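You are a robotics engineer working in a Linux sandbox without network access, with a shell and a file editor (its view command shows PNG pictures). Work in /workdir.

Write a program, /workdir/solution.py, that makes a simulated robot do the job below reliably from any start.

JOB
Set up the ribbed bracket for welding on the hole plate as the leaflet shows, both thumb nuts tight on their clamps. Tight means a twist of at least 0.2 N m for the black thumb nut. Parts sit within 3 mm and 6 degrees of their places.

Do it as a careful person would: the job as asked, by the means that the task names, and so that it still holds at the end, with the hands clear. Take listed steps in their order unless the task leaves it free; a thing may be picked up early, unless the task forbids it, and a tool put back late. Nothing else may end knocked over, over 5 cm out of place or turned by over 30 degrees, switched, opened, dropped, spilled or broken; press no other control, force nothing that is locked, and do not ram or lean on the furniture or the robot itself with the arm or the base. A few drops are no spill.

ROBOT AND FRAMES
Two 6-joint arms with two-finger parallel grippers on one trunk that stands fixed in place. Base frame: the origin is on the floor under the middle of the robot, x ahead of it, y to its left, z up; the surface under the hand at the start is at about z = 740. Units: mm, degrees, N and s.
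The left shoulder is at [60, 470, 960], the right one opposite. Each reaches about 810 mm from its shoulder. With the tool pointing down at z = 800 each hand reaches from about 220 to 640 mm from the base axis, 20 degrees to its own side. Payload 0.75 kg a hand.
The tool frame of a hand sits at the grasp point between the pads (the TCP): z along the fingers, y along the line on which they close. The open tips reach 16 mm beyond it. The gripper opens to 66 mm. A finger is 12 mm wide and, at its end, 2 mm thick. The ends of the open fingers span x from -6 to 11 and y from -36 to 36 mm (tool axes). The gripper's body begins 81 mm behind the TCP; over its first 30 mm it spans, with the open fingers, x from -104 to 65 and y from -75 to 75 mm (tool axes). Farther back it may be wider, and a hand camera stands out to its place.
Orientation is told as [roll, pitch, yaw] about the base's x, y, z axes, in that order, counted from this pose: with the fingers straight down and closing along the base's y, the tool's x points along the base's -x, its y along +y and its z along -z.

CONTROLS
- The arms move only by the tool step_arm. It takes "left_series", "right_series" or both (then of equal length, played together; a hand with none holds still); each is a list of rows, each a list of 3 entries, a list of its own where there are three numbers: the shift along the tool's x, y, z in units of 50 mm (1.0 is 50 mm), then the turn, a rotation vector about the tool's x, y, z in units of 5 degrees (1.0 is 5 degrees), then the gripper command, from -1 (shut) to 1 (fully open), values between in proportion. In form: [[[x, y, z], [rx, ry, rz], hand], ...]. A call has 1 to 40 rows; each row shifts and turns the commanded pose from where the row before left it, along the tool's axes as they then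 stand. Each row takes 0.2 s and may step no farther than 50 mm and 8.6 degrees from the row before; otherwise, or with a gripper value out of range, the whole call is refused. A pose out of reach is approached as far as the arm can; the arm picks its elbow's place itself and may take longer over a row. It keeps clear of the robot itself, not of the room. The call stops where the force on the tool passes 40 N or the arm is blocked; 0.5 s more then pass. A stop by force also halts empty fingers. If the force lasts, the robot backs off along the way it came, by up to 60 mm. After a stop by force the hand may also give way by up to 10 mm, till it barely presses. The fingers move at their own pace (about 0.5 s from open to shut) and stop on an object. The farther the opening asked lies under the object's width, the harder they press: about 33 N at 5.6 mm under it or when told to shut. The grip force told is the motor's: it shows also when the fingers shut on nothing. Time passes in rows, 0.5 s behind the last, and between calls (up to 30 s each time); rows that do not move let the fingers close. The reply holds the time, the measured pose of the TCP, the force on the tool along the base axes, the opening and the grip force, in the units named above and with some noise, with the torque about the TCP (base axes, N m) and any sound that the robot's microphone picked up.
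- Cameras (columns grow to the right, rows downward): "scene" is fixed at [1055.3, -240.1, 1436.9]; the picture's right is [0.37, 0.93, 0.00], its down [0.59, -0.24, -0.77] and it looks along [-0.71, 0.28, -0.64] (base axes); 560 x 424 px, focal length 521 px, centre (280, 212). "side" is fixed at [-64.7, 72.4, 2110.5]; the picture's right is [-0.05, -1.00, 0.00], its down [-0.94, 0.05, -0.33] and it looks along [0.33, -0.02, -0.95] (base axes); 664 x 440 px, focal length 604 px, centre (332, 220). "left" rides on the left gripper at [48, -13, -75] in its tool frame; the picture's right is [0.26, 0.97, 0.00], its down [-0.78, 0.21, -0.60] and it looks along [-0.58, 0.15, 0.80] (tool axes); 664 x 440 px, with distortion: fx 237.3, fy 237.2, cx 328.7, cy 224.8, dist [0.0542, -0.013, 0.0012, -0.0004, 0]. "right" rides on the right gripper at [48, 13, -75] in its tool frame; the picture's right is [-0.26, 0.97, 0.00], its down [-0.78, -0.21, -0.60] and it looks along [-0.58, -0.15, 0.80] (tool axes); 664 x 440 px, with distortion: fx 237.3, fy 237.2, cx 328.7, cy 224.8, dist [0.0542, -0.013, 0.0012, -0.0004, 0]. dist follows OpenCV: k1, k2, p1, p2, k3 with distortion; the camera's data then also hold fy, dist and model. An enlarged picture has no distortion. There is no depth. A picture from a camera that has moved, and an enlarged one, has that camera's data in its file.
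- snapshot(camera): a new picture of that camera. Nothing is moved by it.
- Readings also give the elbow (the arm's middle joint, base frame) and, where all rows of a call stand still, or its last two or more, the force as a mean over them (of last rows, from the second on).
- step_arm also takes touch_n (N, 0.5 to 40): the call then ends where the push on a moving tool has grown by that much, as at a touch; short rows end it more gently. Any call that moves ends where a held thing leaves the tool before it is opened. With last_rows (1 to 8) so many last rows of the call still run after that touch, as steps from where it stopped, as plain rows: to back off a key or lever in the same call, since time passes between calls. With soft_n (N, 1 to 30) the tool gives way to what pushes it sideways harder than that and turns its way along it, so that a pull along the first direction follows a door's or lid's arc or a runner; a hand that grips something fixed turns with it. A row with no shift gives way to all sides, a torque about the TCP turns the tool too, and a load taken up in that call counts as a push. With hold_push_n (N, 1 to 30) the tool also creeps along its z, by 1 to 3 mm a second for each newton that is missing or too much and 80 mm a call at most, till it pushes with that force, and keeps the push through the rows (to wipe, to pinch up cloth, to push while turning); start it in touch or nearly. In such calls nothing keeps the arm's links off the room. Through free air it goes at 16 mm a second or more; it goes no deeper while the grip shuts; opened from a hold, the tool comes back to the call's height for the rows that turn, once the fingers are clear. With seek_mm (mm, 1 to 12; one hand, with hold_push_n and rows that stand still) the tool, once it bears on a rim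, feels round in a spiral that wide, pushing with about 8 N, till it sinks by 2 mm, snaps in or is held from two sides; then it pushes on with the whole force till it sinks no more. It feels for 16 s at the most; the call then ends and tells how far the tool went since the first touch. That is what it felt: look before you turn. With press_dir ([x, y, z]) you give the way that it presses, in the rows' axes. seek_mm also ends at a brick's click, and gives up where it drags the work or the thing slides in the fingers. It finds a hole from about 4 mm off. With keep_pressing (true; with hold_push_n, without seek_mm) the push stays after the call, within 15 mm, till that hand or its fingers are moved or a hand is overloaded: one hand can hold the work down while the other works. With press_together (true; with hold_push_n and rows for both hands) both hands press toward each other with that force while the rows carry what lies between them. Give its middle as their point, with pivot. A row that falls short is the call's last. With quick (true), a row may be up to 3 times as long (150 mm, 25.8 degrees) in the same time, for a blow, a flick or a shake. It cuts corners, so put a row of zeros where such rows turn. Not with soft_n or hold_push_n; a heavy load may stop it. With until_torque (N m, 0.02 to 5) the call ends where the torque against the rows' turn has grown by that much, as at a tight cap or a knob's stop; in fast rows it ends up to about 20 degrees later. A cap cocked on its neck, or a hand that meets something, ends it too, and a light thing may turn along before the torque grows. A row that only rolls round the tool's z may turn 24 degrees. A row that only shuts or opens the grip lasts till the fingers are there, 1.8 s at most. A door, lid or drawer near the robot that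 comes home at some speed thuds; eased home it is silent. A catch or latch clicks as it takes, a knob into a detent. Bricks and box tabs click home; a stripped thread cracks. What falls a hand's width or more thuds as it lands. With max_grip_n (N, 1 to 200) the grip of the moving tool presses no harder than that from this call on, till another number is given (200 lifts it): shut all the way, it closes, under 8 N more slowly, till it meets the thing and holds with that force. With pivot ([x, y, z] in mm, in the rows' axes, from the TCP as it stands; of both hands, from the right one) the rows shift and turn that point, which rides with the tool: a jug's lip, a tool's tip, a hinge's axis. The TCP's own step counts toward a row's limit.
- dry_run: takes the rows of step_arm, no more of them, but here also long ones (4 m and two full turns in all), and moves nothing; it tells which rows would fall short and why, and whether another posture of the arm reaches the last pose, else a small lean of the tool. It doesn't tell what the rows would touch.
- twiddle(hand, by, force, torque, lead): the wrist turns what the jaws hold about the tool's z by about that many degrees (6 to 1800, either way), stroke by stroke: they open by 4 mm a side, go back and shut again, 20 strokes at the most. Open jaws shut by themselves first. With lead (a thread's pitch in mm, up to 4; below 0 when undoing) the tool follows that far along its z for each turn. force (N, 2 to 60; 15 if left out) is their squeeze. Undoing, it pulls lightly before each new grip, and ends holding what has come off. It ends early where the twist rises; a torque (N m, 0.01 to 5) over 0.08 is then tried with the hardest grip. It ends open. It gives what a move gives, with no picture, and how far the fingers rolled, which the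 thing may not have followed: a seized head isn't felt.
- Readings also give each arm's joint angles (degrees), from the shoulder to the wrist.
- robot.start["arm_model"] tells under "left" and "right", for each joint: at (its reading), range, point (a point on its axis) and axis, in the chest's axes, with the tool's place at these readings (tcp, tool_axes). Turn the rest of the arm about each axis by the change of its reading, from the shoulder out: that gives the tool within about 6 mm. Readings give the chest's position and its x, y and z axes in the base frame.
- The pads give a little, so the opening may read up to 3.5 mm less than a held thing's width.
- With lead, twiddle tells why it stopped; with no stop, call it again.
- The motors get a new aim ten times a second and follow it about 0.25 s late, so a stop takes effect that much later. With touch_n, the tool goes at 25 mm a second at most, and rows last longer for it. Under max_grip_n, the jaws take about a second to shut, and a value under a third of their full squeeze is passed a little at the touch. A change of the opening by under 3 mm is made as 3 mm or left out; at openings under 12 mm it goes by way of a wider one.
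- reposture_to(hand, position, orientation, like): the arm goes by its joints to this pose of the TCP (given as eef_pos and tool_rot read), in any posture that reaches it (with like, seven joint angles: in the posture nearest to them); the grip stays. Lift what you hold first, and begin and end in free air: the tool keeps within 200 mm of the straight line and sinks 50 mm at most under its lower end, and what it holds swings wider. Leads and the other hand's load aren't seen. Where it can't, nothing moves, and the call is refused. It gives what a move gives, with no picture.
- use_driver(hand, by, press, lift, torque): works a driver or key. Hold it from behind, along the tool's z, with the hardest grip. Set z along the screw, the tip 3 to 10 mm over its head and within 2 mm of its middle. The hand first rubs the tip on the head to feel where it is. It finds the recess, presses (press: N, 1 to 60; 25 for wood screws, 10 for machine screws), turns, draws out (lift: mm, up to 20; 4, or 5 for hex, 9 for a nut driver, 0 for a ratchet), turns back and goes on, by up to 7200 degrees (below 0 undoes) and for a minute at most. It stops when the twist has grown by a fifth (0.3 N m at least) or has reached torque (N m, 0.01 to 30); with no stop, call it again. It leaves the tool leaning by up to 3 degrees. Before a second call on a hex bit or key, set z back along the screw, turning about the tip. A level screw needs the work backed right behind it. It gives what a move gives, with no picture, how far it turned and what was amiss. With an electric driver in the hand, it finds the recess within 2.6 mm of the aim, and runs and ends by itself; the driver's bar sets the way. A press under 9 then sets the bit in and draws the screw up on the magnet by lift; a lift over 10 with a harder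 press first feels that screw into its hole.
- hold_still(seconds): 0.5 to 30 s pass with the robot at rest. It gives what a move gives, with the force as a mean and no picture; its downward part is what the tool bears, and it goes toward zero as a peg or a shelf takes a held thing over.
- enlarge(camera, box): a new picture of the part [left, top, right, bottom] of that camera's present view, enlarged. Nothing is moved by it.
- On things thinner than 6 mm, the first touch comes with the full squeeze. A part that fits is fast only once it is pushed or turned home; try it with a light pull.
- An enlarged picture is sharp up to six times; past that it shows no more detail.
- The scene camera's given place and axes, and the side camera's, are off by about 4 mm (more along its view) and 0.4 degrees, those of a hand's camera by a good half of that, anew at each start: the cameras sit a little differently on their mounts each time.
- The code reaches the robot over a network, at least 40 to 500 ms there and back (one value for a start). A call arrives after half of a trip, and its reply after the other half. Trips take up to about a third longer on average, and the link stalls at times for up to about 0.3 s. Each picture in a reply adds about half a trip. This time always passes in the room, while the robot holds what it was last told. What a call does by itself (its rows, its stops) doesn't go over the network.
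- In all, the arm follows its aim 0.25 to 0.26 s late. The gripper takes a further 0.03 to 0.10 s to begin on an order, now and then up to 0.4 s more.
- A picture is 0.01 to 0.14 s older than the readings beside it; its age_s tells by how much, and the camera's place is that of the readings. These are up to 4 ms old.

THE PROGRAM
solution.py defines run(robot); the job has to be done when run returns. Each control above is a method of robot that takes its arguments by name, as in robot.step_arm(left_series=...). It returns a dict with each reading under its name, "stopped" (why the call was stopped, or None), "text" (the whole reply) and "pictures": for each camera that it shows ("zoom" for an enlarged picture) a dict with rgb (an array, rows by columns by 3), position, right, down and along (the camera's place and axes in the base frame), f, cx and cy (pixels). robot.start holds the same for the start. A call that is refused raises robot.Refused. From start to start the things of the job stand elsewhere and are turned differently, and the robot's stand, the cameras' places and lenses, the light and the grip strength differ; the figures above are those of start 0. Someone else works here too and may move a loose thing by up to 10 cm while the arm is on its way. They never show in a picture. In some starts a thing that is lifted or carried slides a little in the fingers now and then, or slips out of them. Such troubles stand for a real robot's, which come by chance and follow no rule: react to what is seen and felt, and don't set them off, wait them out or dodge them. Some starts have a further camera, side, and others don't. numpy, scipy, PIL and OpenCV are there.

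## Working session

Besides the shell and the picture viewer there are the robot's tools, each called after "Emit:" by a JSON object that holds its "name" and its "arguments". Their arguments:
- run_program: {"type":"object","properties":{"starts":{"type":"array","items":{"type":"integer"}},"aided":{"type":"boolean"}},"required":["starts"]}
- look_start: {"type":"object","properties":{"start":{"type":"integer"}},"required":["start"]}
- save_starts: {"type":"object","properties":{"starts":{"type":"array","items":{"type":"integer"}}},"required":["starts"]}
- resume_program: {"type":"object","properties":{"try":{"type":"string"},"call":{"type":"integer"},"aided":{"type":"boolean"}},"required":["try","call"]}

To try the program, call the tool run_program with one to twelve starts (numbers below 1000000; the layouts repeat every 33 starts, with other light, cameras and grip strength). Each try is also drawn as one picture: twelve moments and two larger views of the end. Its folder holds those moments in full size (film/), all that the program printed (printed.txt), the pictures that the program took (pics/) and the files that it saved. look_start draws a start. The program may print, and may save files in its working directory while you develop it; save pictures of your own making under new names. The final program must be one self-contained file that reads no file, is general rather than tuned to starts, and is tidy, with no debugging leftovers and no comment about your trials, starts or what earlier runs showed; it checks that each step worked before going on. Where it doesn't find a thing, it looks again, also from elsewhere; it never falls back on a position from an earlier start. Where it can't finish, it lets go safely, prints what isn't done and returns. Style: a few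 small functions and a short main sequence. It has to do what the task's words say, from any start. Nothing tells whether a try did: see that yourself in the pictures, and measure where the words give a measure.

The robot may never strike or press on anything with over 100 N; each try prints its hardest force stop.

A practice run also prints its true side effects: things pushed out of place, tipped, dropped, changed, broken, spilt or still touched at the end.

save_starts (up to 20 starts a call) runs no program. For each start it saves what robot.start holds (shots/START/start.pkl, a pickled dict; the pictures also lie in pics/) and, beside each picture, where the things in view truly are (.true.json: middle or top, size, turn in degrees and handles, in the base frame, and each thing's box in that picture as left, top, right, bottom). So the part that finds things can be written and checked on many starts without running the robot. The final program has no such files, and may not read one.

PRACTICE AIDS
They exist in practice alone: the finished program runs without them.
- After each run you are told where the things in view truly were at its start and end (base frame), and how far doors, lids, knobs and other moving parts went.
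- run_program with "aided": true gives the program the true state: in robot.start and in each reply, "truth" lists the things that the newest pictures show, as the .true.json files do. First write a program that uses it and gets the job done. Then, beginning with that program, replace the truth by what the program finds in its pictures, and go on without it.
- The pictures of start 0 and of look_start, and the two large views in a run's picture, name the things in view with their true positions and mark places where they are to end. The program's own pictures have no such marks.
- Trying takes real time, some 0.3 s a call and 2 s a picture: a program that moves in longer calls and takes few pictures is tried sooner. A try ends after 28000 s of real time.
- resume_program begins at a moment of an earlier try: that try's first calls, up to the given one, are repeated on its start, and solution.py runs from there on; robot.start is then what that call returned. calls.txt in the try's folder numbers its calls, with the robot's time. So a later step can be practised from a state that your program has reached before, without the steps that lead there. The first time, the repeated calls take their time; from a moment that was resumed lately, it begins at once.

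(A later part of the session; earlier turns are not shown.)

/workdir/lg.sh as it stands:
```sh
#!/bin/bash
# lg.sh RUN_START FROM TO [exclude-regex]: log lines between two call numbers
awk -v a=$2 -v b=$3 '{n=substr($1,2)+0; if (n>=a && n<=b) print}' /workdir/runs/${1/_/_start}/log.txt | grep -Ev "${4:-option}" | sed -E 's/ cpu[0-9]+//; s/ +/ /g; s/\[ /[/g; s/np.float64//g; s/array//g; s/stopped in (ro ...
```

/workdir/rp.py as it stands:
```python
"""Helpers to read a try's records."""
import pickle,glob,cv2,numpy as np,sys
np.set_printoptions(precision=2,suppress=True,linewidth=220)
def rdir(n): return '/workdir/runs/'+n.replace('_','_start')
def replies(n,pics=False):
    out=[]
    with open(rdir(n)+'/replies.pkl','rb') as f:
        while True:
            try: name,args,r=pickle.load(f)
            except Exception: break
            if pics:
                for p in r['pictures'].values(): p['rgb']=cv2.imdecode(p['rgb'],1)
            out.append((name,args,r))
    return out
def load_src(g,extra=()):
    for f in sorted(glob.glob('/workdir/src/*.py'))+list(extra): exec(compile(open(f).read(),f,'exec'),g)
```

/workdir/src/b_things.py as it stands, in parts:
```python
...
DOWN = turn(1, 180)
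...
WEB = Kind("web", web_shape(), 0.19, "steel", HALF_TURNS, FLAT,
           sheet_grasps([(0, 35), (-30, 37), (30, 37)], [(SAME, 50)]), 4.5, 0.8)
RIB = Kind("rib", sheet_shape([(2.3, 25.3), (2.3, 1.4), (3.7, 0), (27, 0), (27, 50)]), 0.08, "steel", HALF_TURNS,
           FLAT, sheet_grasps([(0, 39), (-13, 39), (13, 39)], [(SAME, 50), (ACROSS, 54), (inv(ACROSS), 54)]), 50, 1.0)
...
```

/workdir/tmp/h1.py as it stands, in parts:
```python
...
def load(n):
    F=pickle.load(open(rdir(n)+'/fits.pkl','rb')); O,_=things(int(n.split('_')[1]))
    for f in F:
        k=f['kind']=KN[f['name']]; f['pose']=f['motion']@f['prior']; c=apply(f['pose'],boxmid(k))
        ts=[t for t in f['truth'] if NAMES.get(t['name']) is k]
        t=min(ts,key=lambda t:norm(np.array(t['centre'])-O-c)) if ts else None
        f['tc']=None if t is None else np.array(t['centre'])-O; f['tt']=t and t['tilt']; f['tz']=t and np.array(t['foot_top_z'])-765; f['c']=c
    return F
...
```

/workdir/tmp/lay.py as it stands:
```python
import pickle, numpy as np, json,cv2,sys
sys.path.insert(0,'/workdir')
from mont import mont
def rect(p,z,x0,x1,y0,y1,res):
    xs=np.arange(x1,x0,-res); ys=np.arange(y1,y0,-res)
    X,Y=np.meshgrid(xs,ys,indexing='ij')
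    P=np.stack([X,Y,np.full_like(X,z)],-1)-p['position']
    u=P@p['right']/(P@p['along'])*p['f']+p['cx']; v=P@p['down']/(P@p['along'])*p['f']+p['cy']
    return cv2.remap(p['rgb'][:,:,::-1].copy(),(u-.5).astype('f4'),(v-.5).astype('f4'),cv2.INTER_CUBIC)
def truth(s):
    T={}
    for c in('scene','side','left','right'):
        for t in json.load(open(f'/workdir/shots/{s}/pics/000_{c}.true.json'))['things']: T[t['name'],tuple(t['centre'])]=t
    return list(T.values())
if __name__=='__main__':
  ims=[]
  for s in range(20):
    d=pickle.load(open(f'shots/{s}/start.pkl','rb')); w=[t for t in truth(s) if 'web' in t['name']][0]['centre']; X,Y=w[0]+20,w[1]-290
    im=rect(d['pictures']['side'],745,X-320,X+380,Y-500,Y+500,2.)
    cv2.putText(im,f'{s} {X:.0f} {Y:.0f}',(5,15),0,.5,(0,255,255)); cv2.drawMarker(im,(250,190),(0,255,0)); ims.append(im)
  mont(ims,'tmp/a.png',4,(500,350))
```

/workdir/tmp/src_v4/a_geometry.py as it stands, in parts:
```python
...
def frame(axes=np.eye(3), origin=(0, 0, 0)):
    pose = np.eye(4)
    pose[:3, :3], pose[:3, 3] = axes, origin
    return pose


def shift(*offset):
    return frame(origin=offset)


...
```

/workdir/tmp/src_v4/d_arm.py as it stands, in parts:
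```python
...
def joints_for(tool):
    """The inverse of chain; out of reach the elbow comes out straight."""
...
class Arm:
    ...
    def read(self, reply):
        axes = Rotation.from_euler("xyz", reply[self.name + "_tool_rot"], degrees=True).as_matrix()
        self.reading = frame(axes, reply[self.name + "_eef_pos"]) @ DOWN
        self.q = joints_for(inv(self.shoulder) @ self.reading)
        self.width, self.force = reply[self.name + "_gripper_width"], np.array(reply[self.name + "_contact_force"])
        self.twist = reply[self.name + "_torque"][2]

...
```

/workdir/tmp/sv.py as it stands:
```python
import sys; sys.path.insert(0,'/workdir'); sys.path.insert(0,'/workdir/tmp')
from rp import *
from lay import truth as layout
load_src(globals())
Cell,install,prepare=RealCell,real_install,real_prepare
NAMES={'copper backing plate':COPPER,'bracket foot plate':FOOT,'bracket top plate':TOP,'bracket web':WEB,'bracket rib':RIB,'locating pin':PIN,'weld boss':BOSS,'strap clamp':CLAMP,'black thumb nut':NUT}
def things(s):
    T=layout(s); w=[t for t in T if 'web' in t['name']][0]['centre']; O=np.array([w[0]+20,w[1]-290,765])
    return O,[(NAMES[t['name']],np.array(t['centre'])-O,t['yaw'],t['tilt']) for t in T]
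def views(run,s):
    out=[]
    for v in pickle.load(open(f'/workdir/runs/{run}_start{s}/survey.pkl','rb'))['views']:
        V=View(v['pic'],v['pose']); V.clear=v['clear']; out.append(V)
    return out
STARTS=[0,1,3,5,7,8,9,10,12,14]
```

View /workdir/start0/pics/000_scene.png

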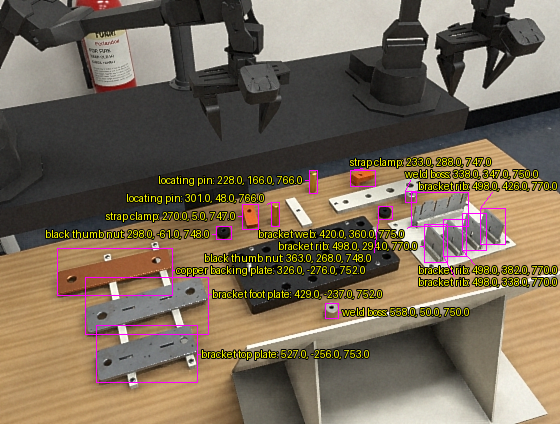

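```bash
cd /workdir; export OMP_NUM_THREADS=1; cat > tmp/q1.py <<'E'
exec(open('/workdir/tmp/sv.py').read())
for s in range(20):
    O,T=things(s)
    print(s,O[:2],' '.join(f"{k.name.split()[-1 if 'plate' not in k.name else 0][:4]}({c[0]:.0f},{c[1]:.0f},{c[2]:.0f}|{t:.0f})" for k,c,y,t in T if k not in(RIB,WEB)))
E
python3 tmp/q1.py
```

```text
0 [440.  70.] copp(-114,-346,-13|0) foot(-11,-307,-13|0) top(87,-326,-12|0) pin(-212,96,1|0) boss(-102,277,-15|0) clam(-207,218,-18|11) pin(-139,-22,1|0) boss(118,-20,-15|0) clam(-170,-65,-18|11) nut(-77,198,-17|0) nut(-142,-131,-17|0)
1 [ 540. -130.] copp(-152,-346,-13|0) foot(-17,-340,-13|0) top(184,-313,-22|0) pin(-230,155,1|0) boss(8,399,-15|0) clam(-180,-60,-18|11) pin(-68,196,1|0) boss(-69,356,-14|90) clam(-218,306,-18|11) nut(98,92,-17|0) nut(-178,91,-17|0)
2 [540. -30.] copp(-104,-342,-13|0) foot(-15,-310,-13|0) top(128,-308,-12|0) pin(-161,389,1|0) boss(-31,442,-15|0) clam(-146,-69,-18|11) pin(-85,343,1|0) boss(-213,162,-15|0) clam(-224,-50,-18|11) nut(105,102,-17|0) nut(-157,-205,-17|0)
3 [490.  20.] copp(-159,-340,-13|0) foot(-6,-276,-13|0) top(102,-254,-13|7) pin(133,462,1|0) boss(138,167,-15|0) clam(-205,153,-18|11) pin(-228,253,1|0) boss(-193,-31,-15|0) clam(-154,-169,-18|11) nut(121,-127,-17|0) nut(116,90,-17|0)
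4 [540. -80.] copp(-109,-307,-13|0) foot(-19,-276,-13|0) top(75,-310,-12|0) pin(-89,255,1|0) boss(-110,66,-15|0) clam(-186,242,-18|11) pin(-202,88,1|0) boss(-184,-108,-15|0) clam(-69,192,-16|5) nut(-206,-276,-17|0) nut(-125,-27,-17|0)
5 [440.  70.] copp(-104,-309,-13|0) foot(-14,-308,-13|0) top(75,-310,-12|0) pin(193,275,1|0) boss(158,61,-15|0) clam(-172,-190,-18|11) pin(62,445,1|0) boss(87,180,-15|0) clam(-117,95,-14|2) nut(119,-11,-17|0) nut(143,-225,-17|0)
6 [440.  70.] copp(-105,-310,-13|0) foot(-2,-307,-13|0) top(124,-294,-12|0) pin(148,391,1|0) boss(-207,-39,-15|0) clam(-213,206,-18|11) pin(-49,162,1|0) boss(120,-111,-15|0) clam(-193,-212,-18|11) nut(-129,-87,-17|0) nut(-123,-144,-17|0)
7 [440.  70.] copp(-105,-310,-13|0) foot(-17,-281,-13|0) top(106,-289,-12|0) pin(80,133,1|0) boss(224,235,-15|0) clam(-184,195,-14|1) pin(-91,171,1|0) boss(-105,358,-15|0) clam(-132,-69,-18|11) nut(-212,-125,-17|0) nut(-111,-124,-17|0)
8 [540.  70.] copp(-137,-307,-13|0) foot(-27,-311,-13|0) top(86,-328,-12|0) pin(-88,284,1|0) boss(4,166,-15|0) clam(-87,212,-18|11) pin(184,392,1|0) boss(61,193,-10|0) clam(-194,-31,-18|11) nut(-109,-110,-17|0) nut(-192,101,-17|0)
9 [440.  70.] copp(-147,-279,-13|0) foot(-12,-313,-13|0) top(75,-310,-12|0) pin(146,43,1|0) boss(160,272,-15|0) clam(125,-65,-18|11) pin(-201,265,1|0) boss(183,327,-15|0) clam(-101,245,-14|1) nut(-140,-50,-17|0) nut(-175,-123,-17|0)
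10 [490.  20.] copp(-105,-310,-13|0) foot(-26,-311,-13|0) top(73,-251,-13|7) pin(-152,-20,1|0) boss(194,274,-15|0) clam(-206,114,-18|11) pin(-187,370,1|0) boss(-88,188,-14|90) clam(-216,199,-18|11) nut(-185,-118,-17|0) nut(-116,-64,-17|0)
11 [540.  20.] copp(-123,-342,-13|0) foot(-21,-311,-13|0) top(83,-327,-12|0) pin(-173,86,1|0) boss(-152,-70,-15|0) clam(-119,4,-14|0) pin(-181,-19,1|0) boss(-98,189,-15|0) clam(127,-104,-18|11) nut(108,41,-17|0) nut(101,-168,-17|0)
12 [490.  20.] copp(-116,-307,-13|0) foot(-6,-342,-13|0) top(87,-239,-14|6) pin(-185,392,1|0) boss(-193,159,-15|0) clam(-154,-135,-18|11) pin(-110,307,1|0) boss(115,103,-15|0) clam(-139,-60,-18|11) nut(-83,185,-17|0) nut(-195,-313,-17|0)
13 [490.  70.] copp(-132,-309,-13|0) foot(-24,-344,-13|0) top(120,-253,-13|7) pin(-78,318,1|0) boss(-78,169,-15|0) clam(-134,-44,-18|11) pin(-135,449,1|0) boss(-200,92,-15|0) clam(-103,387,-18|11) nut(166,-6,-17|0) nut(-145,82,-17|0)
14 [590.  70.] copp(-105,-310,-13|0) foot(-30,-308,-13|0) top(123,-239,-14|6) pin(-138,370,1|0) boss(18,170,-15|0) clam(-141,-87,-18|11) pin(-96,45,1|0) boss(61,-189,-15|0) clam(-214,-247,-18|11) nut(115,186,-17|0) nut(-148,-164,-17|0)
15 [490.  20.] copp(-124,-274,-13|0) foot(-8,-308,-13|0) top(75,-310,-12|0) pin(-108,74,1|0) boss(117,118,-15|0) clam(-205,-317,-18|11) pin(-82,228,1|0) boss(-163,-133,-15|0) clam(-179,-87,-18|11) nut(115,-23,-17|0) nut(-201,-244,-17|0)
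16 [490.  20.] copp(-95,-310,-13|0) foot(-15,-310,-13|0) top(71,-253,-13|7) pin(83,466,1|0) boss(-197,215,-15|0) clam(-155,88,-18|11) pin(135,321,1|0) boss(164,200,-15|0) clam(-180,-155,-18|11) nut(130,-104,-17|0) nut(-121,-119,-17|0)
17 [440.  20.] copp(-91,-277,-13|0) foot(-15,-310,-13|0) top(75,-310,-12|0) pin(-96,46,1|0) boss(129,258,-15|0) clam(-179,-67,-18|11) pin(-200,138,1|0) boss(79,166,-15|0) clam(-172,254,-14|1) nut(-124,-31,-17|0) nut(117,-125,-17|0)
18 [440.  70.] copp(-101,-278,-13|0) foot(-15,-310,-13|0) top(91,-244,-14|6) pin(-190,118,1|0) boss(-204,229,-15|0) clam(-67,289,-16|5) pin(193,421,1|0) boss(117,138,-15|0) clam(-118,-129,-18|11) nut(120,15,-17|0) nut(-99,-416,-17|0)
19 [490. -80.] copp(-122,-344,-13|0) foot(-17,-342,-13|0) top(101,-236,-14|6) pin(-196,177,1|0) boss(-28,179,-15|0) clam(-125,-63,-18|11) pin(115,19,1|0) boss(5,436,-15|0) clam(-200,-35,-18|11) nut(-157,-180,-17|0) nut(-103,-196,-17|0)
```

```bash
cd /workdir; for s in 0 1 2 3 11 13 14 15 16; do echo "== $s"; grep -E "MISHAP|GAVE|SKIP|CAUGHT|Trace|Error|tow |end$" runs/025_start$s/log.txt | sed -E 's/ cpu[0-9]+//; s/ +/ /g' | cut -c1-150; done
```

```text
== 0
[549 t1163] MISHAP the weld boss is not where it was seen <[-102, 277, -15] y-36.0 t0> <[118, -20, -15] y126.0 t0>
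[564 t1193] MISHAP the fingers missed the weld boss <[-102, 277, -15] y-36.0 t0> <[118, -20, -15] y126.0 t0>
[572 t1207] MISHAP the fingers missed the weld boss <[-102, 277, -15] y-36.0 t0> <[118, -20, -15] y126.0 t0>
[576 t1213] MISHAP the weld boss is not where it was seen <[-102, 277, -15] y-36.0 t0> <[118, -20, -15] y126.0 t0>
[613 t1294] MISHAP the weld boss is not where it was seen <[-102, 277, -15] y-36.0 t0> <[118, -20, -15] y126.0 t0>
[613 t1294] SKIPPED a weld boss could not be fitted: the weld boss is not where it was seen
[644 t1342] end
== 1
[57 t108] tow thumb nut right [98.65 92.96 -7.17] [ 26.27 -80.84 0. ] 50
[202 t369] MISHAP the thumb nut is not where it was seen <[99, 87, -17] y128.0 t0> <[-178, 91, -17] y-129.0 t0>
[213 t386] tow thumb nut right [99.35 87.01 -9.12] [ 26.27 -80.84 0. ] 40
[230 t419] MISHAP the thumb nut is not where it was seen <[99, 88, -17] y125.0 t0> <[-178, 91, -17] y-129.0 t0>
[241 t437] tow thumb nut right [98.64 88.18 -8.99] [ 26.27 -80.84 0. ] 40
[258 t471] MISHAP the thumb nut is not where it was seen <[145, 15, -11] y31.0 t90> <[-178, 91, -17] y-129.0 t0>
[269 t488] MISHAP no hand can take the thumb nut <[145, 15, -11] y31.0 t90> <[-178, 91, -17] y-129.0 t0>
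[271 t493] MISHAP no hand can take the thumb nut <[145, 15, -11] y31.0 t90> <[-178, 91, -17] y-129.0 t0>
[271 t493] SKIPPED a thumb nut could not be fitted: no hand can take the thumb nut
[273 t495] MISHAP no hand can take the thumb nut <[145, 15, -11] y31.0 t90> <[-178, 91, -17] y-129.0 t0>
[275 t497] MISHAP no hand can take the thumb nut <[145, 15, -11] y31.0 t90> <[-178, 91, -17] y-129.0 t0>
[277 t500] MISHAP no hand can take the thumb nut <[145, 15, -11] y31.0 t90> <[-178, 91, -17] y-129.0 t0>
[279 t502] MISHAP no hand can take the thumb nut <[145, 15, -11] y31.0 t90> <[-178, 91, -17] y-129.0 t0>
[281 t504] MISHAP no hand can take the thumb nut <[145, 15, -11] y31.0 t90> <[-178, 91, -17] y-129.0 t0>
[281 t504] SKIPPED a thumb nut could not be fitted: no hand can take the thumb nut
[357 t638] MISHAP the rib does not sit in its place <[58, 356, 5] y0.0 t0> <[58, 312, 5] y0.0 t0> <[58, 268, 5] y0.0 t0> <[0, -48, 34] y180.0 t0>
[382 t672] MISHAP the rib does not sit in its place <[58, 356, 5] y0.0 t0> <[58, 312, 5] y0.0 t0> <[58, 268, 5] y0.0 t0> <[1, -47, 34] y180.0 t1>
[407 t704] MISHAP the rib does not sit in its place <[58, 356, 5] y0.0 t0> <[58, 312, 5] y0.0 t0> <[58, 268, 5] y0.0 t0> <[0, -47, 34] y-180.0 t1>
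[431 t736] MISHAP the rib does not sit in its place <[58, 356, 5] y0.0 t0> <[58, 312, 5] y0.0 t0> <[58, 268, 5] y0.0 t0> <[1, -47, 34] y180.0 t1>
[570 t1006] MISHAP the rib does not sit in its place <[1, 49, 34] y179.0 t0> <[0, 17, 34] y180.0 t0> <[0, -15, 34] y180.0 t0> <[0, -47, 34] y-180.0 t0
[596 t1039] MISHAP no hand can take the top plate <[184, -313, -22] y-72.0 t0>
[598 t1070] MISHAP no hand can take the top plate <[184, -313, -22] y-72.0 t0>
[600 t1100] MISHAP no hand can take the top plate <[184, -313, -22] y-72.0 t0>
[602 t1132] MISHAP no hand can take the top plate <[184, -313, -22] y-72.0 t0>
[604 t1160] MISHAP no hand can take the top plate <[184, -313, -22] y-72.0 t0>
[604 t1160] GAVE UP a top plate could not be fitted: no hand can take the top plate
[607 t1197] end
== 2
[731 t1553] tow top plate right [ 129.68 -367.54 -9.06] [-50. 0. 0.] 20
[828 t1730] end
== 3
[624 t1173] end
== 11
[57 t115] MISHAP no hand can take the strap clamp <[-119, 4, -14] y-109.0 t0> <[127, -104, -18] y137.0 t11>
[59 t147] MISHAP no hand can take the strap clamp <[-119, 4, -14] y-109.0 t0> <[127, -104, -18] y137.0 t11>
[61 t161] MISHAP no hand can take the strap clamp <[-119, 4, -14] y-109.0 t0> <[127, -104, -18] y137.0 t11>
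[63 t174] MISHAP no hand can take the strap clamp <[-119, 4, -14] y-109.0 t0> <[127, -104, -18] y137.0 t11>
[65 t186] MISHAP no hand can take the strap clamp <[-119, 4, -14] y-109.0 t0> <[127, -104, -18] y137.0 t11>
[65 t186] GAVE UP a strap clamp could not be fitted: no hand can take the strap clamp
[68 t204] end
== 13
[681 t1250] end
== 14
[247 t476] MISHAP the fingers missed the strap clamp <[-141, -87, -18] y68.0 t11> <[0, -115, 11] y-90.0 t0>
[251 t485] MISHAP the strap clamp is not where it was seen <[-141, -87, -18] y68.0 t11> <[0, -115, 11] y-90.0 t0>
[261 t508] MISHAP the strap clamp is not where it was seen <[-141, -87, -18] y68.0 t11> <[0, -115, 11] y-90.0 t0>
[275 t543] MISHAP the fingers missed the strap clamp <[-141, -87, -18] y68.0 t11> <[0, -115, 11] y-90.0 t0>
[279 t554] MISHAP the strap clamp is not where it was seen <[-141, -87, -18] y68.0 t11> <[0, -115, 11] y-90.0 t0>
[279 t554] SKIPPED a strap clamp could not be fitted: the strap clamp is not where it was seen
[671 t1280] MISHAP the rib slipped out of the fingers <[58, 356, 5] y0.0 t0> <[58, 312, 5] y0.0 t0> <[58, 268, 5] y0.0 t0> <[54, 224, 5] y0.0 t0>
[706 t1335] MISHAP the rib does not sit in its place <[58, 356, 5] y0.0 t0> <[58, 312, 5] y0.0 t0> <[58, 268, 5] y0.0 t0> <[1, -48, 34] y0.0 t0>
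[820 t1514] tow top plate right [ 123.24 -297.56 -5.42] [-47.55 15.45 0. ] 40
[836 t1568] MISHAP the top plate is not where it was seen <[121, -247, -13] y-136.0 t7>
[857 t1609] MISHAP the right arm was stopped: stopped in row 6 (right hand): the force on the tool passed its limit at 40 N (the readings are from aft
[869 t1627] MISHAP the right arm was stopped: stopped in row 6 (right hand): the force on the tool passed its limit at 40 N (the readings are from aft
[880 t1645] MISHAP the right arm was stopped: stopped in row 8 (right hand): the force on the tool passed its limit at 40 N (the readings are from aft
[902 t1676] MISHAP the right arm was stopped: stopped in row 2 (right hand): the force on the tool passed its limit at 40 N (the readings are from aft
[902 t1676] GAVE UP a top plate could not be fitted: the right arm was stopped: stopped in row 2 (right hand): the force on the tool passed its limit 
[925 t1709] end
== 15
[735 t1293] end
== 16
[97 t196] CAUGHT the left arm cannot reach there
[97 t196] MISHAP the left arm cannot reach there <[83, 466, 1] y-116.0 t0> <[3, -79, 25] y78.0 t8>
[354 t668] MISHAP the thumb nut is not where it was seen <[196, -161, -17] y-89.0 t0> <[0, -125, 29] y-79.0 t0>
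[688 t1269] end
```

```bash
cd /workdir; W=200 ./lg.sh 025_14 818 925 'option|register' | head -90; W=200 ./lg.sh 025_1 56 70; W=200 ./lg.sh 025_1 212 258;  W=200 ./lg.sh 025_2 730 760
```

```text
[820 t1514] confirm rib #280 score 0.80 n414 [0.27 -0.14 -0.32 -0.23 -0.03 0.53]
[820 t1514] confirmed rib [0.58 0.34] <[1, 47, 34] y1.0 t0> <[1, 16, 34] y1.0 t0> <[1, -17, 34] y0.0 t0> <[1, -49, 34] y0.0 t0>
[820 t1514] CHECKPOINT top plate call 820
[820 t1514] tow top plate right [123.24 -297.56 -5.42] [-47.55 15.45 0. ] 40
[826 t1544] close top plate #281 score 0.81 n476 [-0.29 0.08 0.27 -0.13 -0.64 -0.02]
[827 t1546] settle right 3 15.71 [-0.18 -2.57 -39.32 -0.17 -0.44 -0.15]
[828 t1548] settle right 2 0.36 [0.33 -0.04 -0.04 -0.07 -0.05 -0.29]
[829 t1550] probe [-1.59 -1.27 -6.92 -0.1 0.41 -0.2 ]
[830 t1554] towed [-45.23 9.98 0.65 0.24 0.03 -0.33]
[831 t1556] towed [-45.63 10.32 0.57 -0.16 0.15 -0.88]
[832 t1557] towed [-45.46 12.38 0.29 -0.39 0.18 -1.39]
[834 t1560] plan top plate 25.95 ('right', 'hand over', ([14., 0., 3.]), 56, 44, 50)
[836 t1568] close top plate #282 score 0.16 n553 [2.7 -3.79 0.76 0.35 -0.54 -2.63]
[836 t1568] close top plate #283 score 0.29 n536 [17.85 -12.14 -5.24 2.35 -0.24 -20.07]
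[836 t1568] MISHAP the top plate is not where it was seen <[121, -247, -13] y-136.0 t7>
[847 t1584] plan top plate 19.02 ('right', 'hand over', ([-14., 0., 3.]), 56, 40, 45)
[849 t1595] close top plate #284 score 0.74 n345 [1.08 -0.1 -1.22 0.15 -0.52 -0.06]
[849 t1595] settle right 3 6.34 [0.97 -0.11 -25.45 0.36 -0.61 0.03]
[850 t1597] settle right 2 0.64 [0.23 -0.91 -1.13 -0.11 0.08 -0.02]
[850 t1597] settle right 3 13.93 [0.23 -0.91 -20.88 -0.11 0.08 -0.02]
[851 t1599] settle right 2 1.35 [-0.77 -1.19 -2. -0.02 0.18 0.04]
[852 t1600] settle right 1 0.99 [-0.38 -0.64 -1.49 0.11 0.01 -0.15]
[853 t1602] gripped right 55.40 56 [0.27 0.54 1.13 0.03 -0.18 -0.22]
[854 t1604] STOPPED step_arm row 5 40N
[855 t1605] STOPPED step_arm row 5 40N
[856 t1607] STOPPED step_arm row 5 40N
[857 t1609] STOPPED step_arm row 6 40N
[857 t1609] MISHAP the right arm was stopped: row 6 40N
[859 t1611] STOPPED step_arm row 4 40N
[861 t1614] STOPPED step_arm row 3 40N
[863 t1616] STOPPED step_arm row 4 40N
[865 t1619] STOPPED step_arm row 4 40N
[865 t1619] leg top plate 14.28 hand over
[866 t1622] STOPPED step_arm row 5 40N
[867 t1623] STOPPED step_arm row 4 40N
[868 t1625] STOPPED step_arm row 5 40N
[869 t1627] STOPPED step_arm row 6 40N
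[869 t1627] MISHAP the right arm was stopped: row 6 40N
[871 t1630] STOPPED step_arm row 5 40N
[872 t1631] STOPPED step_arm row 4 40N
[873 t1633] STOPPED step_arm row 4 40N
[875 t1636] STOPPED step_arm row 3 40N
[875 t1636] leg top plate 14.28 hand over
[876 t1638] STOPPED step_arm row 4 40N
[878 t1640] STOPPED step_arm row 3 40N
[879 t1642] STOPPED step_arm row 5 40N
[880 t1645] STOPPED step_arm row 8 40N
[880 t1645] MISHAP the right arm was stopped: row 8 40N
[882 t1647] STOPPED step_arm row 4 40N
[883 t1649] STOPPED step_arm row 4 40N
[885 t1652] STOPPED step_arm row 3 40N
[887 t1654] STOPPED step_arm row 4 40N
[887 t1654] leg top plate 14.28 hand over
[889 t1658] STOPPED step_arm row 2 40N
[894 t1665] STOPPED reposture_to stopped (right hand): the force on the tool passed its limit at 40 N (the readings are from after the stop); the commanded pose is now the measured one
[897 t1668] STOPPED step_arm row 2 40N
[898 t1670] STOPPED step_arm row 4 40N
[900 t1673] STOPPED step_arm row 2 40N
[902 t1676] STOPPED step_arm row 2 40N
[902 t1676] MISHAP the right arm was stopped: row 2 40N
[902 t1676] GAVE UP a top plate could not be fitted: the right arm was stopped: row 2 40N
[904 t1679] STOPPED step_arm row 6 40N
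[905 t1680] STOPPED step_arm row 3 40N
[908 t1684] STOPPED step_arm row 2 40N
[912 t1689] STOPPED step_arm row 3 40N
[914 t1692] STOPPED reposture_to stopped (right hand): the force on the tool passed its limit at 40 N (the readings are from after the stop); the commanded pose is now the measured one
[916 t1696] STOPPED step_arm row 3 40N
[918 t1699] STOPPED step_arm row 4 40N
[920 t1702] STOPPED step_arm row 4 40N
[925 t1709] STOPPED step_arm row 7 40N
[925 t1709] end
[57 t108] found [('locating pin', [-66.0, 197.0, 1.0]), ('locating pin', [-229.0, 155.0, 0.0]), ('copper plate', [-153.0, -346.0, -12.0]), ('foot plate', [-18.0, -341.0, -14.0]), ('strap clamp', [-181
[57 t108] tow thumb nut right [98.65 92.96 -7.17] [26.27 -80.84 0. ] 50
[59 t139] close thumb nut #16 score 0.69 n142 [-0.14 -2.05 -2.24 -0.38 0.08 -0. ]
[60 t141] settle right 3 16.34 [0.36 -1.86 -40.78 -0.53 0.32 -0.07]
[61 t143] settle right 2 1.59 [1.58 -0.18 1.3 0.06 -0.02 0.01]
[62 t144] settle right 1 0.54 [0.08 0.52 0.51 0.04 0.07 0.01]
[63 t146] probe [0.58 -0.27 -2.36 -0.28 -0.37 0.04]
[64 t151] towed [22.71 -81.58 -8.71 -0.37 0.92 -0.17]
[65 t152] towed [26.69 -81.92 -8.51 -0.26 0.75 -0.42]
[66 t153] towed [27.7 -81.3 -6.72 -0.29 0.84 -0.54]
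[68 t156] CHECKPOINT locating pin call 68
[68 t156] plan locating pin 0.16 ('right', 'fit', ([0., 0., 40.]), 16, 10, 10)
[70 t162] close locating pin #17 score 0.73 n148 [-0.97 0.31 0.78 0.09 0.13 0. ]
[70 t162] settle right 3 5.42 [-0.6 0.79 -21.7 0.3 -0.02 -0.11]
[213 t386] tow thumb nut right [99.35 87.01 -9.12] [26.27 -80.84 0. ] 40
[215 t397] close thumb nut #85 score 0.67 n170 [-0.38 -0.28 0.67 -0.22 0.18 0. ]
[216 t398] settle right 3 14.24 [-0.76 0.14 -35.55 -0.18 0.32 -0. ]
[217 t400] settle right 2 1.24 [-0.1 1.17 1.36 0.13 -0.04 0.25]
[218 t401] settle right 1 1.07 [-0.89 0.57 -0.29 -0.11 -0.01 0.22]
[220 t403] settle right 0 1.17 [0.65 0.87 2.91 0.14 -0.06 -0.17]
[221 t405] probe [-0.28 -0.17 -3.01 -0.13 0.06 0.18]
[222 t410] towed [22.75 -82.65 -9.68 -0.75 0.94 -0.05]
[223 t411] towed [25.08 -80.78 -11.17 -0.68 1.06 0.33]
[224 t412] towed [27.16 -81.02 -8.35 -0.74 0.99 0.03]
[228 t417] plan thumb nut 3.84 ('right', 'fit', ([0., 0., 11.]), 27.4, 35, 35)
[230 t419] close thumb nut #86 score 0.02 n171 [0.34 0.61 0.92 0.01 -0.03 -0. ]
[230 t419] close thumb nut #87 score 0.04 n180 [32.98 7.58 4.35 0.05 0.12 -0. ]
[230 t419] MISHAP the thumb nut is not where it was seen <[99, 88, -17] y125.0 t0> <[-178, 91, -17] y-129.0 t0>
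[241 t437] tow thumb nut right [98.64 88.18 -8.99] [26.27 -80.84 0. ] 40
[243 t447] close thumb nut #88 score 0.68 n170 [-0.23 -0.21 0.69 -0.28 0.25 0. ]
[244 t448] settle right 3 14.96 [0.06 -0.59 -37.37 -0.3 0.04 -0.02]
[245 t450] settle right 2 1.04 [0.98 -0.08 1.77 -0.06 -0.26 0.01]
[246 t452] settle right 1 1.22 [-1.19 0.03 -2.25 0.07 0.15 -0.04]
[248 t454] settle right 0 0.75 [-0.21 -0.09 -1.92 0.08 -0.27 -0.08]
[249 t455] probe [-1.32 -0.81 -3.06 -0.08 0.41 0.02]
[250 t460] towed [19.35 -70.28 0.21 -0.13 0.43 0.7 ]
[251 t462] towed [21.17 -71. 0.35 0.27 0.51 1.46]
[252 t464] towed [35.36 -105.01 -10.69 -0.74 1.11 -0.21]
[256 t468] plan thumb nut 4.39 ('right', 'fit', ([0., 0., 11.]), 27.4, 35, 35)
[258 t471] close thumb nut #89 score 0.09 n171 [4.85 1.63 7.83 -0.06 -0.08 -0. ]
[258 t471] close thumb nut #90 score 0.07 n177 [15.36 24.26 -3.13 -0.13 -0.04 0. ]
[258 t471] MISHAP the thumb nut is not where it was seen <[145, 15, -11] y31.0 t90> <[-178, 91, -17] y-129.0 t0>
[731 t1553] register left #276 score 0.51 n1106 [-0.32 0.01 0.16 0.02 0.09 0.02]
[731 t1553] confirm rib #277 score 0.74 n395 [0.17 -0.63 0.33 -0.22 -0.39 0.65]
[731 t1553] confirmed rib [1.09 0.52] <[1, 48, 34] y1.0 t0> <[1, 16, 34] y0.0 t0> <[0, -16, 34] y180.0 t0> <[0, -48, 34] y180.0 t0>
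[731 t1553] CHECKPOINT top plate call 731
[731 t1553] tow top plate right [129.68 -367.54 -9.06] [-50. 0. 0.] 20
[737 t1569] close top plate #278 score 0.82 n553 [-0.61 0.18 0.01 -0.14 0.08 -0.09]
[738 t1572] settle right 3 14.54 [-3.43 -0.84 -36.34 0.06 0.16 0.1 ]
[739 t1574] settle right 2 0.42 [-0.16 0.45 0.33 -0.23 0.13 -0.13]
[740 t1576] probe [-0.54 -0.94 -3.83 0.03 0.05 0.07]
[741 t1580] towed [-51.02 -0.75 -0.74 0.07 0.39 -0.13]
[742 t1581] towed [-51.11 -0.67 -0.93 -0.11 0.28 -0.21]
[743 t1583] towed [-50.12 -0.57 -0.94 -0.11 0.28 -0.21]
[745 t1586] plan top plate 3.29 ('right', 'fit', ([0., 0., 3.]), 56, 35, 35)
[747 t1590] close top plate #279 score 0.73 n383 [2.01 0.05 -0.83 0.4 -0.62 1.32]
[747 t1590] settle right 3 7.28 [2.47 0.36 -29.22 0.41 -0.96 1.57]
[748 t1593] settle right 2 0.82 [1.25 0.05 0.52 -0.15 -0.03 0.21]
[748 t1593] settle right 3 10.51 [1.25 0.05 -15.76 -0.15 -0.03 0.21]
[749 t1595] settle right 2 0.39 [0.54 -0.12 0.53 -0.2 -0.1 0.15]
[750 t1596] gripped right 56.00 56 [0.05 0.41 -0.53 0.17 0.03 0.09]
[752 t1599] held top plate #280 score 0.67 n361 [-0.01 -0.32 0.71 -0.15 0.16 0.02]
[752 t1599] held top plate #281 score 0.67 n383 [0.06 -0.16 0.67 -0.15 0.13 0.01]
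[752 t1599] leg top plate 2.27 fit
[754 t1604] register right #282 score 0.00 n0 [0. 0. 0. 0. 0. 0.]
[754 t1604] held top plate #283 score 0.70 n360 [0.2 -0.38 0.7 -0.29 0.37 -0.04]
[754 t1604] held top plate #284 score 0.70 n374 [0.2 -0.38 0.7 -0.3 0.38 -0.03]
[754 t1604] settle right 3 4.07 [0.48 -1.6 -10.02 -0.08 -0.09 -0.19]
[755 t1607] settle right 2 1.74 [-0.58 1.1 1.57 0.01 -0.18 0.14]
[756 t1608] settle right 1 2.07 [-1.3 0.91 -3.42 -0.14 0.47 0.01]
[757 t1610] settle right 0 1.65 [-0.49 1.02 -0.23 -0.01 0.07 -0.19]
[758 t1610] register right #285 score 0.70 n71 [0.31 -0.46 -0.72 -0.02 -0.07 -0.02]
[758 t1610] held top plate #286 score 0.71 n364 [0.26 -0.31 0.76 -0.12 0.34 -0.03]
[758 t1610] held top plate #287 score 0.71 n354 [0.27 -0.38 0.79 -0.14 0.42 -0.05]
[758 t1610] settle right 3 0.99 [-0.27 0.48 -0.96 -0.1 0.05 -0.22]
[759 t1613] sink top plate 0.00 0.46 0.09 [-0.67 -0.39 -0.01 0.3 0.21 -0.1 ]
[760 t1613] register right #288 score 0.78 n68 [-0.24 0.34 -0.19 0.1 -0.21 -0.1 ]
[760 t1613] held top plate #289 score 0.70 n331 [0.25 -0.41 0.7 -0.3 0.41 -0.04]
[760 t1613] held top plate #290 score 0.70 n354 [0.24 -0.4 0.69 -0.31 0.43 -0.02]
[760 t1613] inserted top plate 0.73 0.53 0.00
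```

```bash
cd /workdir; export OMP_NUM_THREADS=1; cat rp.py | head -60; cat > tmp/q2.py <<'E'
exec(open('/workdir/tmp/sv.py').read())
import sys
n,a,b,hand=sys.argv[1],int(sys.argv[2]),int(sys.argv[3]),sys.argv[4]
f=open(rdir(n)+'/replies.pkl','rb'); i=0
side=1 if hand=='left' else -1
while True:
    try: name,args,r=pickle.load(f)
    except EOFError: break
    if a<=i<=b:
        axes=Rotation.from_euler("xyz", r[hand + "_tool_rot"], degrees=True).as_matrix() if hand+'_tool_rot' in r else None
        if axes is not None:
            q=joints_for(inv(shift(60,470*side,960))@frame(axes,r[hand+'_eef_pos'])@DOWN)
            rows=args.get(hand+'_series',[])
            print(i,name,len(rows),'q',q.round(1),'pos',np.round(r[hand+'_eef_pos']),'F',r[hand+'_contact_force'],'w',r[hand+'_gripper_width'],(r['stopped'] or '')[:18])
    i+=1
E
python3 tmp/q2.py 025_14 848 925 right
```

```text
"""Helpers to read a try's records."""
import pickle,glob,cv2,numpy as np,sys
np.set_printoptions(precision=2,suppress=True,linewidth=220)
def rdir(n): return '/workdir/runs/'+n.replace('_','_start')
def replies(n,pics=False):
    out=[]
    with open(rdir(n)+'/replies.pkl','rb') as f:
        while True:
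            try: name,args,r=pickle.load(f)
            except Exception: break
            if pics:
                for p in r['pictures'].values(): p['rgb']=cv2.imdecode(p['rgb'],1)
            out.append((name,args,r))
    return out
def load_src(g,extra=()):
    for f in sorted(glob.glob('/workdir/src/*.py'))+list(extra): exec(compile(open(f).read(),f,'exec'),g)
848 step_arm 28 q [ 19.2 -19.4  38.6  24.2  34.3 -35.4] pos [ 700. -198.  812.] F [-16.7, -6.2, 3.7] w 66.0 
850 step_arm 6 q [ 19.2 -17.   39.   26.7  31.  -38.1] pos [ 701. -198.  788.] F [1.5, 0.0, 4.5] w 66.0 
851 step_arm 6 q [ 19.3 -14.6  37.9  27.4  29.7 -39. ] pos [ 702. -197.  769.] F [-7.9, -3.5, 4.6] w 66.0 
852 step_arm 2 q [ 19.2 -14.5  37.9  27.4  30.  -39.2] pos [ 702. -198.  768.] F [-2.4, 0.1, -0.5] w 66.0 
853 step_arm 1 q [ 19.3 -14.7  38.4  27.5  29.3 -39. ] pos [ 702. -198.  768.] F [-1.3, -0.3, -0.4] w 55.4 
854 step_arm 7 q [ 19.3 -14.8  37.8  25.9  31.1 -37.3] pos [ 699. -199.  768.] F [4.7, 1.5, -0.1] w 55.4 stopped in row 5 (
855 step_arm 6 q [ 19.3 -14.8  37.4  25.8  32.6 -36.5] pos [ 697. -198.  769.] F [-10.7, -3.3, 0.0] w 55.4 stopped in row 5 (
856 step_arm 7 q [ 19.2 -14.8  37.5  26.3  31.9 -38. ] pos [ 699. -198.  770.] F [1.4, 0.0, -0.9] w 55.4 stopped in row 5 (
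857 step_arm 10 q [ 19.2 -14.9  37.5  26.3  31.9 -37.3] pos [ 698. -198.  770.] F [-11.3, -3.5, 0.0] w 55.4 stopped in row 6 (
858 step_arm 0 q [ 19.2 -14.9  37.5  26.1  32.1 -37.2] pos [ 698. -198.  770.] F [-10.0, -3.2, 0.4] w 55.4 
859 step_arm 5 q [ 19.3 -15.   37.7  25.2  32.4 -36. ] pos [ 696. -199.  769.] F [-4.7, -1.7, 1.8] w 55.4 stopped in row 4 (
860 step_arm 2 q [ 19.2 -15.   37.5  25.9  32.  -36.9] pos [ 699. -198.  771.] F [10.7, 3.9, -13.1] w 55.4 
861 step_arm 4 q [ 19.3 -15.2  37.9  25.3  32.8 -36.6] pos [ 695. -199.  770.] F [2.5, 0.3, 0.2] w 55.4 stopped in row 3 (
862 step_arm 2 q [ 19.3 -15.2  37.8  25.9  31.7 -36.7] pos [ 698. -198.  772.] F [3.6, 1.3, -4.6] w 55.4 
863 step_arm 5 q [ 19.3 -15.2  38.   25.1  32.6 -35.7] pos [ 695. -199.  769.] F [-6.1, -2.7, 0.6] w 55.4 stopped in row 4 (
864 step_arm 3 q [ 19.3 -15.3  38.   26.5  31.6 -37.6] pos [ 698. -198.  772.] F [6.7, 2.0, -10.4] w 55.4 
865 step_arm 8 q [ 19.3 -15.3  38.   25.9  32.4 -36.7] pos [ 696. -198.  771.] F [-10.7, -3.5, -0.3] w 55.4 stopped in row 4 (
866 step_arm 5 q [ 19.3 -15.3  37.5  24.3  34.5 -34.7] pos [ 692. -200.  770.] F [-0.7, 0.9, 1.4] w 55.4 stopped in row 5 (
867 step_arm 5 q [ 19.3 -15.5  38.1  25.5  33.7 -36.2] pos [ 692. -198.  770.] F [4.6, 0.9, -0.9] w 55.4 stopped in row 4 (
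868 step_arm 6 q [ 19.3 -15.5  38.1  24.5  34.1 -35.4] pos [ 692. -199.  770.] F [-7.7, -3.2, 1.3] w 55.4 stopped in row 5 (
869 step_arm 10 q [ 19.3 -15.5  38.2  24.9  33.5 -36.2] pos [ 693. -199.  770.] F [5.6, 1.0, -1.4] w 55.4 stopped in row 6 (
870 step_arm 0 q [ 19.4 -15.5  38.4  25.1  33.2 -36.5] pos [ 692. -199.  769.] F [8.3, 3.3, -1.5] w 55.4 
871 step_arm 5 q [ 19.4 -16.   38.3  23.5  35.6 -34.2] pos [ 688. -200.  770.] F [-1.1, -0.4, 0.7] w 55.4 stopped in row 5 (
872 step_arm 5 q [ 19.4 -16.   38.4  24.1  34.7 -35.3] pos [ 690. -200.  771.] F [5.2, 1.8, -1.9] w 55.4 stopped in row 4 (
873 step_arm 5 q [ 19.3 -16.1  38.9  24.6  34.2 -35.5] pos [ 689. -200.  770.] F [-4.8, -0.9, 0.9] w 55.4 stopped in row 4 (
874 step_arm 5 q [ 19.4 -16.1  38.7  24.   34.6 -35.2] pos [ 688. -200.  770.] F [27.0, 8.4, -18.5] w 55.4 
875 step_arm 5 q [ 19.4 -16.2  38.8  23.9  34.8 -35.2] pos [ 688. -200.  770.] F [-4.4, -1.5, 0.5] w 55.4 stopped in row 3 (
876 step_arm 4 q [ 19.4 -16.4  39.1  23.7  35.3 -34.7] pos [ 686. -201.  770.] F [-11.7, -4.0, 1.4] w 55.4 stopped in row 4 (
877 step_arm 2 q [ 19.4 -16.4  38.3  23.5  35.3 -34.7] pos [ 689. -199.  775.] F [1.1, -0.2, -11.2] w 55.4 
878 step_arm 3 q [ 19.4 -16.6  38.9  23.   36.1 -34.5] pos [ 685. -201.  772.] F [4.1, 0.9, 0.0] w 55.4 stopped in row 3 (
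879 step_arm 5 q [ 19.4 -16.6  38.7  22.8  37.3 -33.5] pos [ 682. -201.  772.] F [-4.4, -1.0, 0.0] w 55.4 stopped in row 5 (
880 step_arm 8 q [ 19.4 -16.7  38.7  22.7  37.4 -33.5] pos [ 682. -201.  772.] F [-4.5, -2.2, -1.5] w 55.4 stopped in row 8 (
881 step_arm 0 q [ 19.4 -16.7  38.6  22.6  37.6 -33.4] pos [ 682. -201.  772.] F [-5.2, -1.1, -0.4] w 55.4 
882 step_arm 4 q [ 19.4 -17.1  38.6  21.8  39.5 -32.2] pos [ 678. -202.  773.] F [-2.8, -1.1, 0.1] w 55.4 stopped in row 4 (
883 step_arm 4 q [ 19.4 -17.1  39.1  22.2  38.5 -32.9] pos [ 679. -203.  772.] F [-5.5, -2.5, -0.5] w 55.4 stopped in row 4 (
884 step_arm 3 q [ 19.4 -17.2  38.7  22.   38.9 -32.2] pos [ 679. -202.  775.] F [6.3, 1.8, -13.9] w 55.4 
885 step_arm 3 q [ 19.4 -17.3  39.   21.8  39.1 -32.5] pos [ 678. -203.  774.] F [5.8, 1.7, -1.7] w 55.4 stopped in row 3 (
886 step_arm 4 q [ 19.4 -17.3  38.4  22.   39.2 -32.2] pos [ 680. -201.  778.] F [8.3, 3.2, -13.9] w 55.4 
887 step_arm 4 q [ 19.4 -17.4  38.6  21.8  39.6 -32.1] pos [ 678. -202.  778.] F [-5.1, -2.0, -0.4] w 55.4 stopped in row 4 (
888 step_arm 3 q [ 19.4 -17.4  38.7  21.5  40.1 -31.7] pos [ 676. -203.  776.] F [28.9, 10.5, -20.8] w 55.4 
889 step_arm 2 q [ 19.4 -17.4  38.7  21.2  40.5 -31.7] pos [ 675. -204.  775.] F [-4.9, -1.1, -0.6] w 55.4 stopped in row 2 (
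890 step_arm 2 q [ 19.4 -17.5  38.7  21.5  39.9 -31.7] pos [ 677. -203.  776.] F [19.4, 6.1, -14.2] w 55.4 
891 step_arm 2 q [ 19.4 -17.5  38.8  21.9  40.4 -31.8] pos [ 675. -202.  776.] F [32.9, 10.9, -18.8] w 55.4 
892 step_arm 2 q [ 19.4 -17.5  38.7  21.7  40.5 -32.1] pos [ 675. -202.  776.] F [3.7, 1.6, -1.0] w 55.4 
893 step_arm 4 q [ 19.4 -18.2  38.7  20.9  43.3 -30.7] pos [ 669. -204.  780.] F [5.4, 1.7, -13.6] w 55.4 
894 reposture_to 0 q [ 19.4 -18.4  38.5  20.4  43.4 -30.1] pos [ 670. -204.  783.] F [-8.5, -2.5, -0.5] w 55.4 stopped (right han
895 step_arm 2 q [ 19.4 -18.4  38.8  20.2  43.5 -29.7] pos [ 669. -206.  781.] F [31.9, 11.2, -17.9] w 55.4 
896 step_arm 2 q [ 19.4 -18.4  38.6  20.6  43.7 -30.1] pos [ 669. -204.  782.] F [25.2, 8.6, -15.7] w 55.4 
897 step_arm 4 q [ 19.3 -18.5  38.8  20.5  44.3 -29.9] pos [ 667. -205.  780.] F [-8.6, -2.5, 0.0] w 55.4 stopped in row 2 (
898 step_arm 4 q [ 19.4 -18.5  38.8  19.8  44.7 -29.3] pos [ 666. -207.  780.] F [5.0, 1.1, 0.4] w 55.4 stopped in row 4 (
899 step_arm 5 q [ 19.3 -18.9  38.4  20.   45.8 -29.1] pos [ 665. -206.  786.] F [27.6, 9.0, -23.0] w 55.4 
900 step_arm 31 q [ 19.6 -19.   38.6  19.7  46.  -28.8] pos [ 663. -205.  784.] F [-14.8, -4.8, -0.3] w 55.4 stopped in row 2 (
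901 step_arm 7 q [ 19.1 -19.1  38.1  20.   45.5 -29.4] pos [ 669. -207.  791.] F [22.9, 9.0, -20.6] w 55.4 
902 step_arm 40 q [ 19.2 -19.1  38.2  19.8  45.9 -29.2] pos [ 668. -207.  790.] F [-15.0, -5.0, -0.4] w 55.4 stopped in row 2 (
903 step_arm 0 q [ 19.2 -19.1  38.1  19.8  45.9 -29.2] pos [ 668. -207.  789.] F [-13.9, -4.3, -0.1] w 55.4 
904 step_arm 6 q [ 19.1 -19.1  36.9  18.8  48.6 -28.1] pos [ 665. -209.  793.] F [-14.9, -5.1, -0.2] w 55.4 stopped in row 6 (
905 step_arm 3 q [ 19.2 -19.2  37.2  19.1  48.3 -28.3] pos [ 665. -208.  793.] F [-13.4, -4.4, 0.5] w 55.4 stopped in row 3 (
906 step_arm 2 q [ 19.2 -19.3  37.4  18.7  48.3 -27.6] pos [ 664. -209.  792.] F [11.6, 3.6, -13.9] w 55.4 
907 step_arm 3 q [ 19.1 -19.9  36.9  19.3  48.7 -28.2] pos [ 666. -207.  802.] F [17.4, 5.9, -15.9] w 55.4 
908 step_arm 2 q [ 19.2 -20.   37.7  19.2  48.5 -28.3] pos [ 664. -208.  799.] F [-16.2, -6.1, -1.9] w 55.4 stopped in row 2 (
909 step_arm 3 q [ 19.2 -20.   37.   19.   47.9 -27.9] pos [ 669. -207.  804.] F [19.7, 6.7, -11.9] w 55.4 
910 step_arm 3 q [ 19.2 -20.1  37.1  18.8  48.4 -27.7] pos [ 667. -208.  803.] F [25.7, 8.8, -15.8] w 55.4 
911 step_arm 2 q [ 19.2 -20.2  37.2  19.1  48.4 -27.9] pos [ 667. -208.  804.] F [22.6, 8.3, -14.3] w 55.4 
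912 step_arm 4 q [ 19.2 -20.2  37.2  18.8  49.1 -27.7] pos [ 665. -208.  804.] F [-18.1, -6.8, -0.1] w 55.4 stopped in row 3 (
913 step_arm 5 q [ 19.2 -20.3  36.9  18.5  50.6 -27.3] pos [ 662. -209.  804.] F [23.2, 6.8, -19.2] w 55.4 
914 reposture_to 0 q [ 19.2 -20.3  36.8  18.3  51.1 -27. ] pos [ 661. -210.  804.] F [-18.6, -6.3, -0.6] w 55.4 stopped (right han
915 step_arm 4 q [ 19.2 -20.3  35.9  17.7  53.2 -26.1] pos [ 658. -211.  806.] F [27.9, 9.6, -19.2] w 55.4 
916 step_arm 3 q [ 18.3 -20.5  37.1  16.7  58.  -25.4] pos [ 642. -226.  795.] F [-15.1, -4.8, 0.3] w 55.4 stopped in row 3 (
917 step_arm 4 q [ 19.  -21.9  36.7  17.9  53.6 -26.2] pos [ 658. -212.  819.] F [10.0, 2.7, -10.5] w 55.4 
918 step_arm 12 q [ 18.4 -22.   36.8  17.3  56.2 -25.6] pos [ 652. -221.  816.] F [-2.2, -1.4, -1.1] w 55.4 stopped in row 4 (
919 step_arm 4 q [ 19.  -21.   36.4  17.6  55.2 -25.9] pos [ 652. -214.  809.] F [-17.5, -5.5, -0.5] w 55.4 
920 step_arm 29 q [ 18.6 -21.1  36.   17.2  55.9 -25.4] pos [ 654. -219.  811.] F [0.3, -0.4, -0.5] w 55.4 stopped in row 4 (
921 step_arm 3 q [ 18.8 -21.2  37.2  17.2  55.9 -25.6] pos [ 648. -218.  805.] F [-10.3, -3.0, -4.6] w 55.4 
922 step_arm 2 q [ 18.8 -21.2  36.8  17.5  55.7 -25.9] pos [ 650. -217.  808.] F [-2.0, -1.7, -5.3] w 55.4 
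923 step_arm 2 q [ 18.8 -21.2  36.8  17.6  55.5 -26.1] pos [ 650. -216.  808.] F [1.7, 0.6, -4.7] w 55.4 
924 step_arm 2 q [ 19.  -21.4  36.7  17.7  54.9 -26.1] pos [ 652. -214.  811.] F [18.3, 5.8, -11.4] w 55.4 
925 step_arm 40 q [ 18.5 -22.9  36.8  17.5  55.6 -25.9] pos [ 656. -219.  827.] F [2.7, 1.1, -0.9] w 55.4 stopped in row 7 (
```

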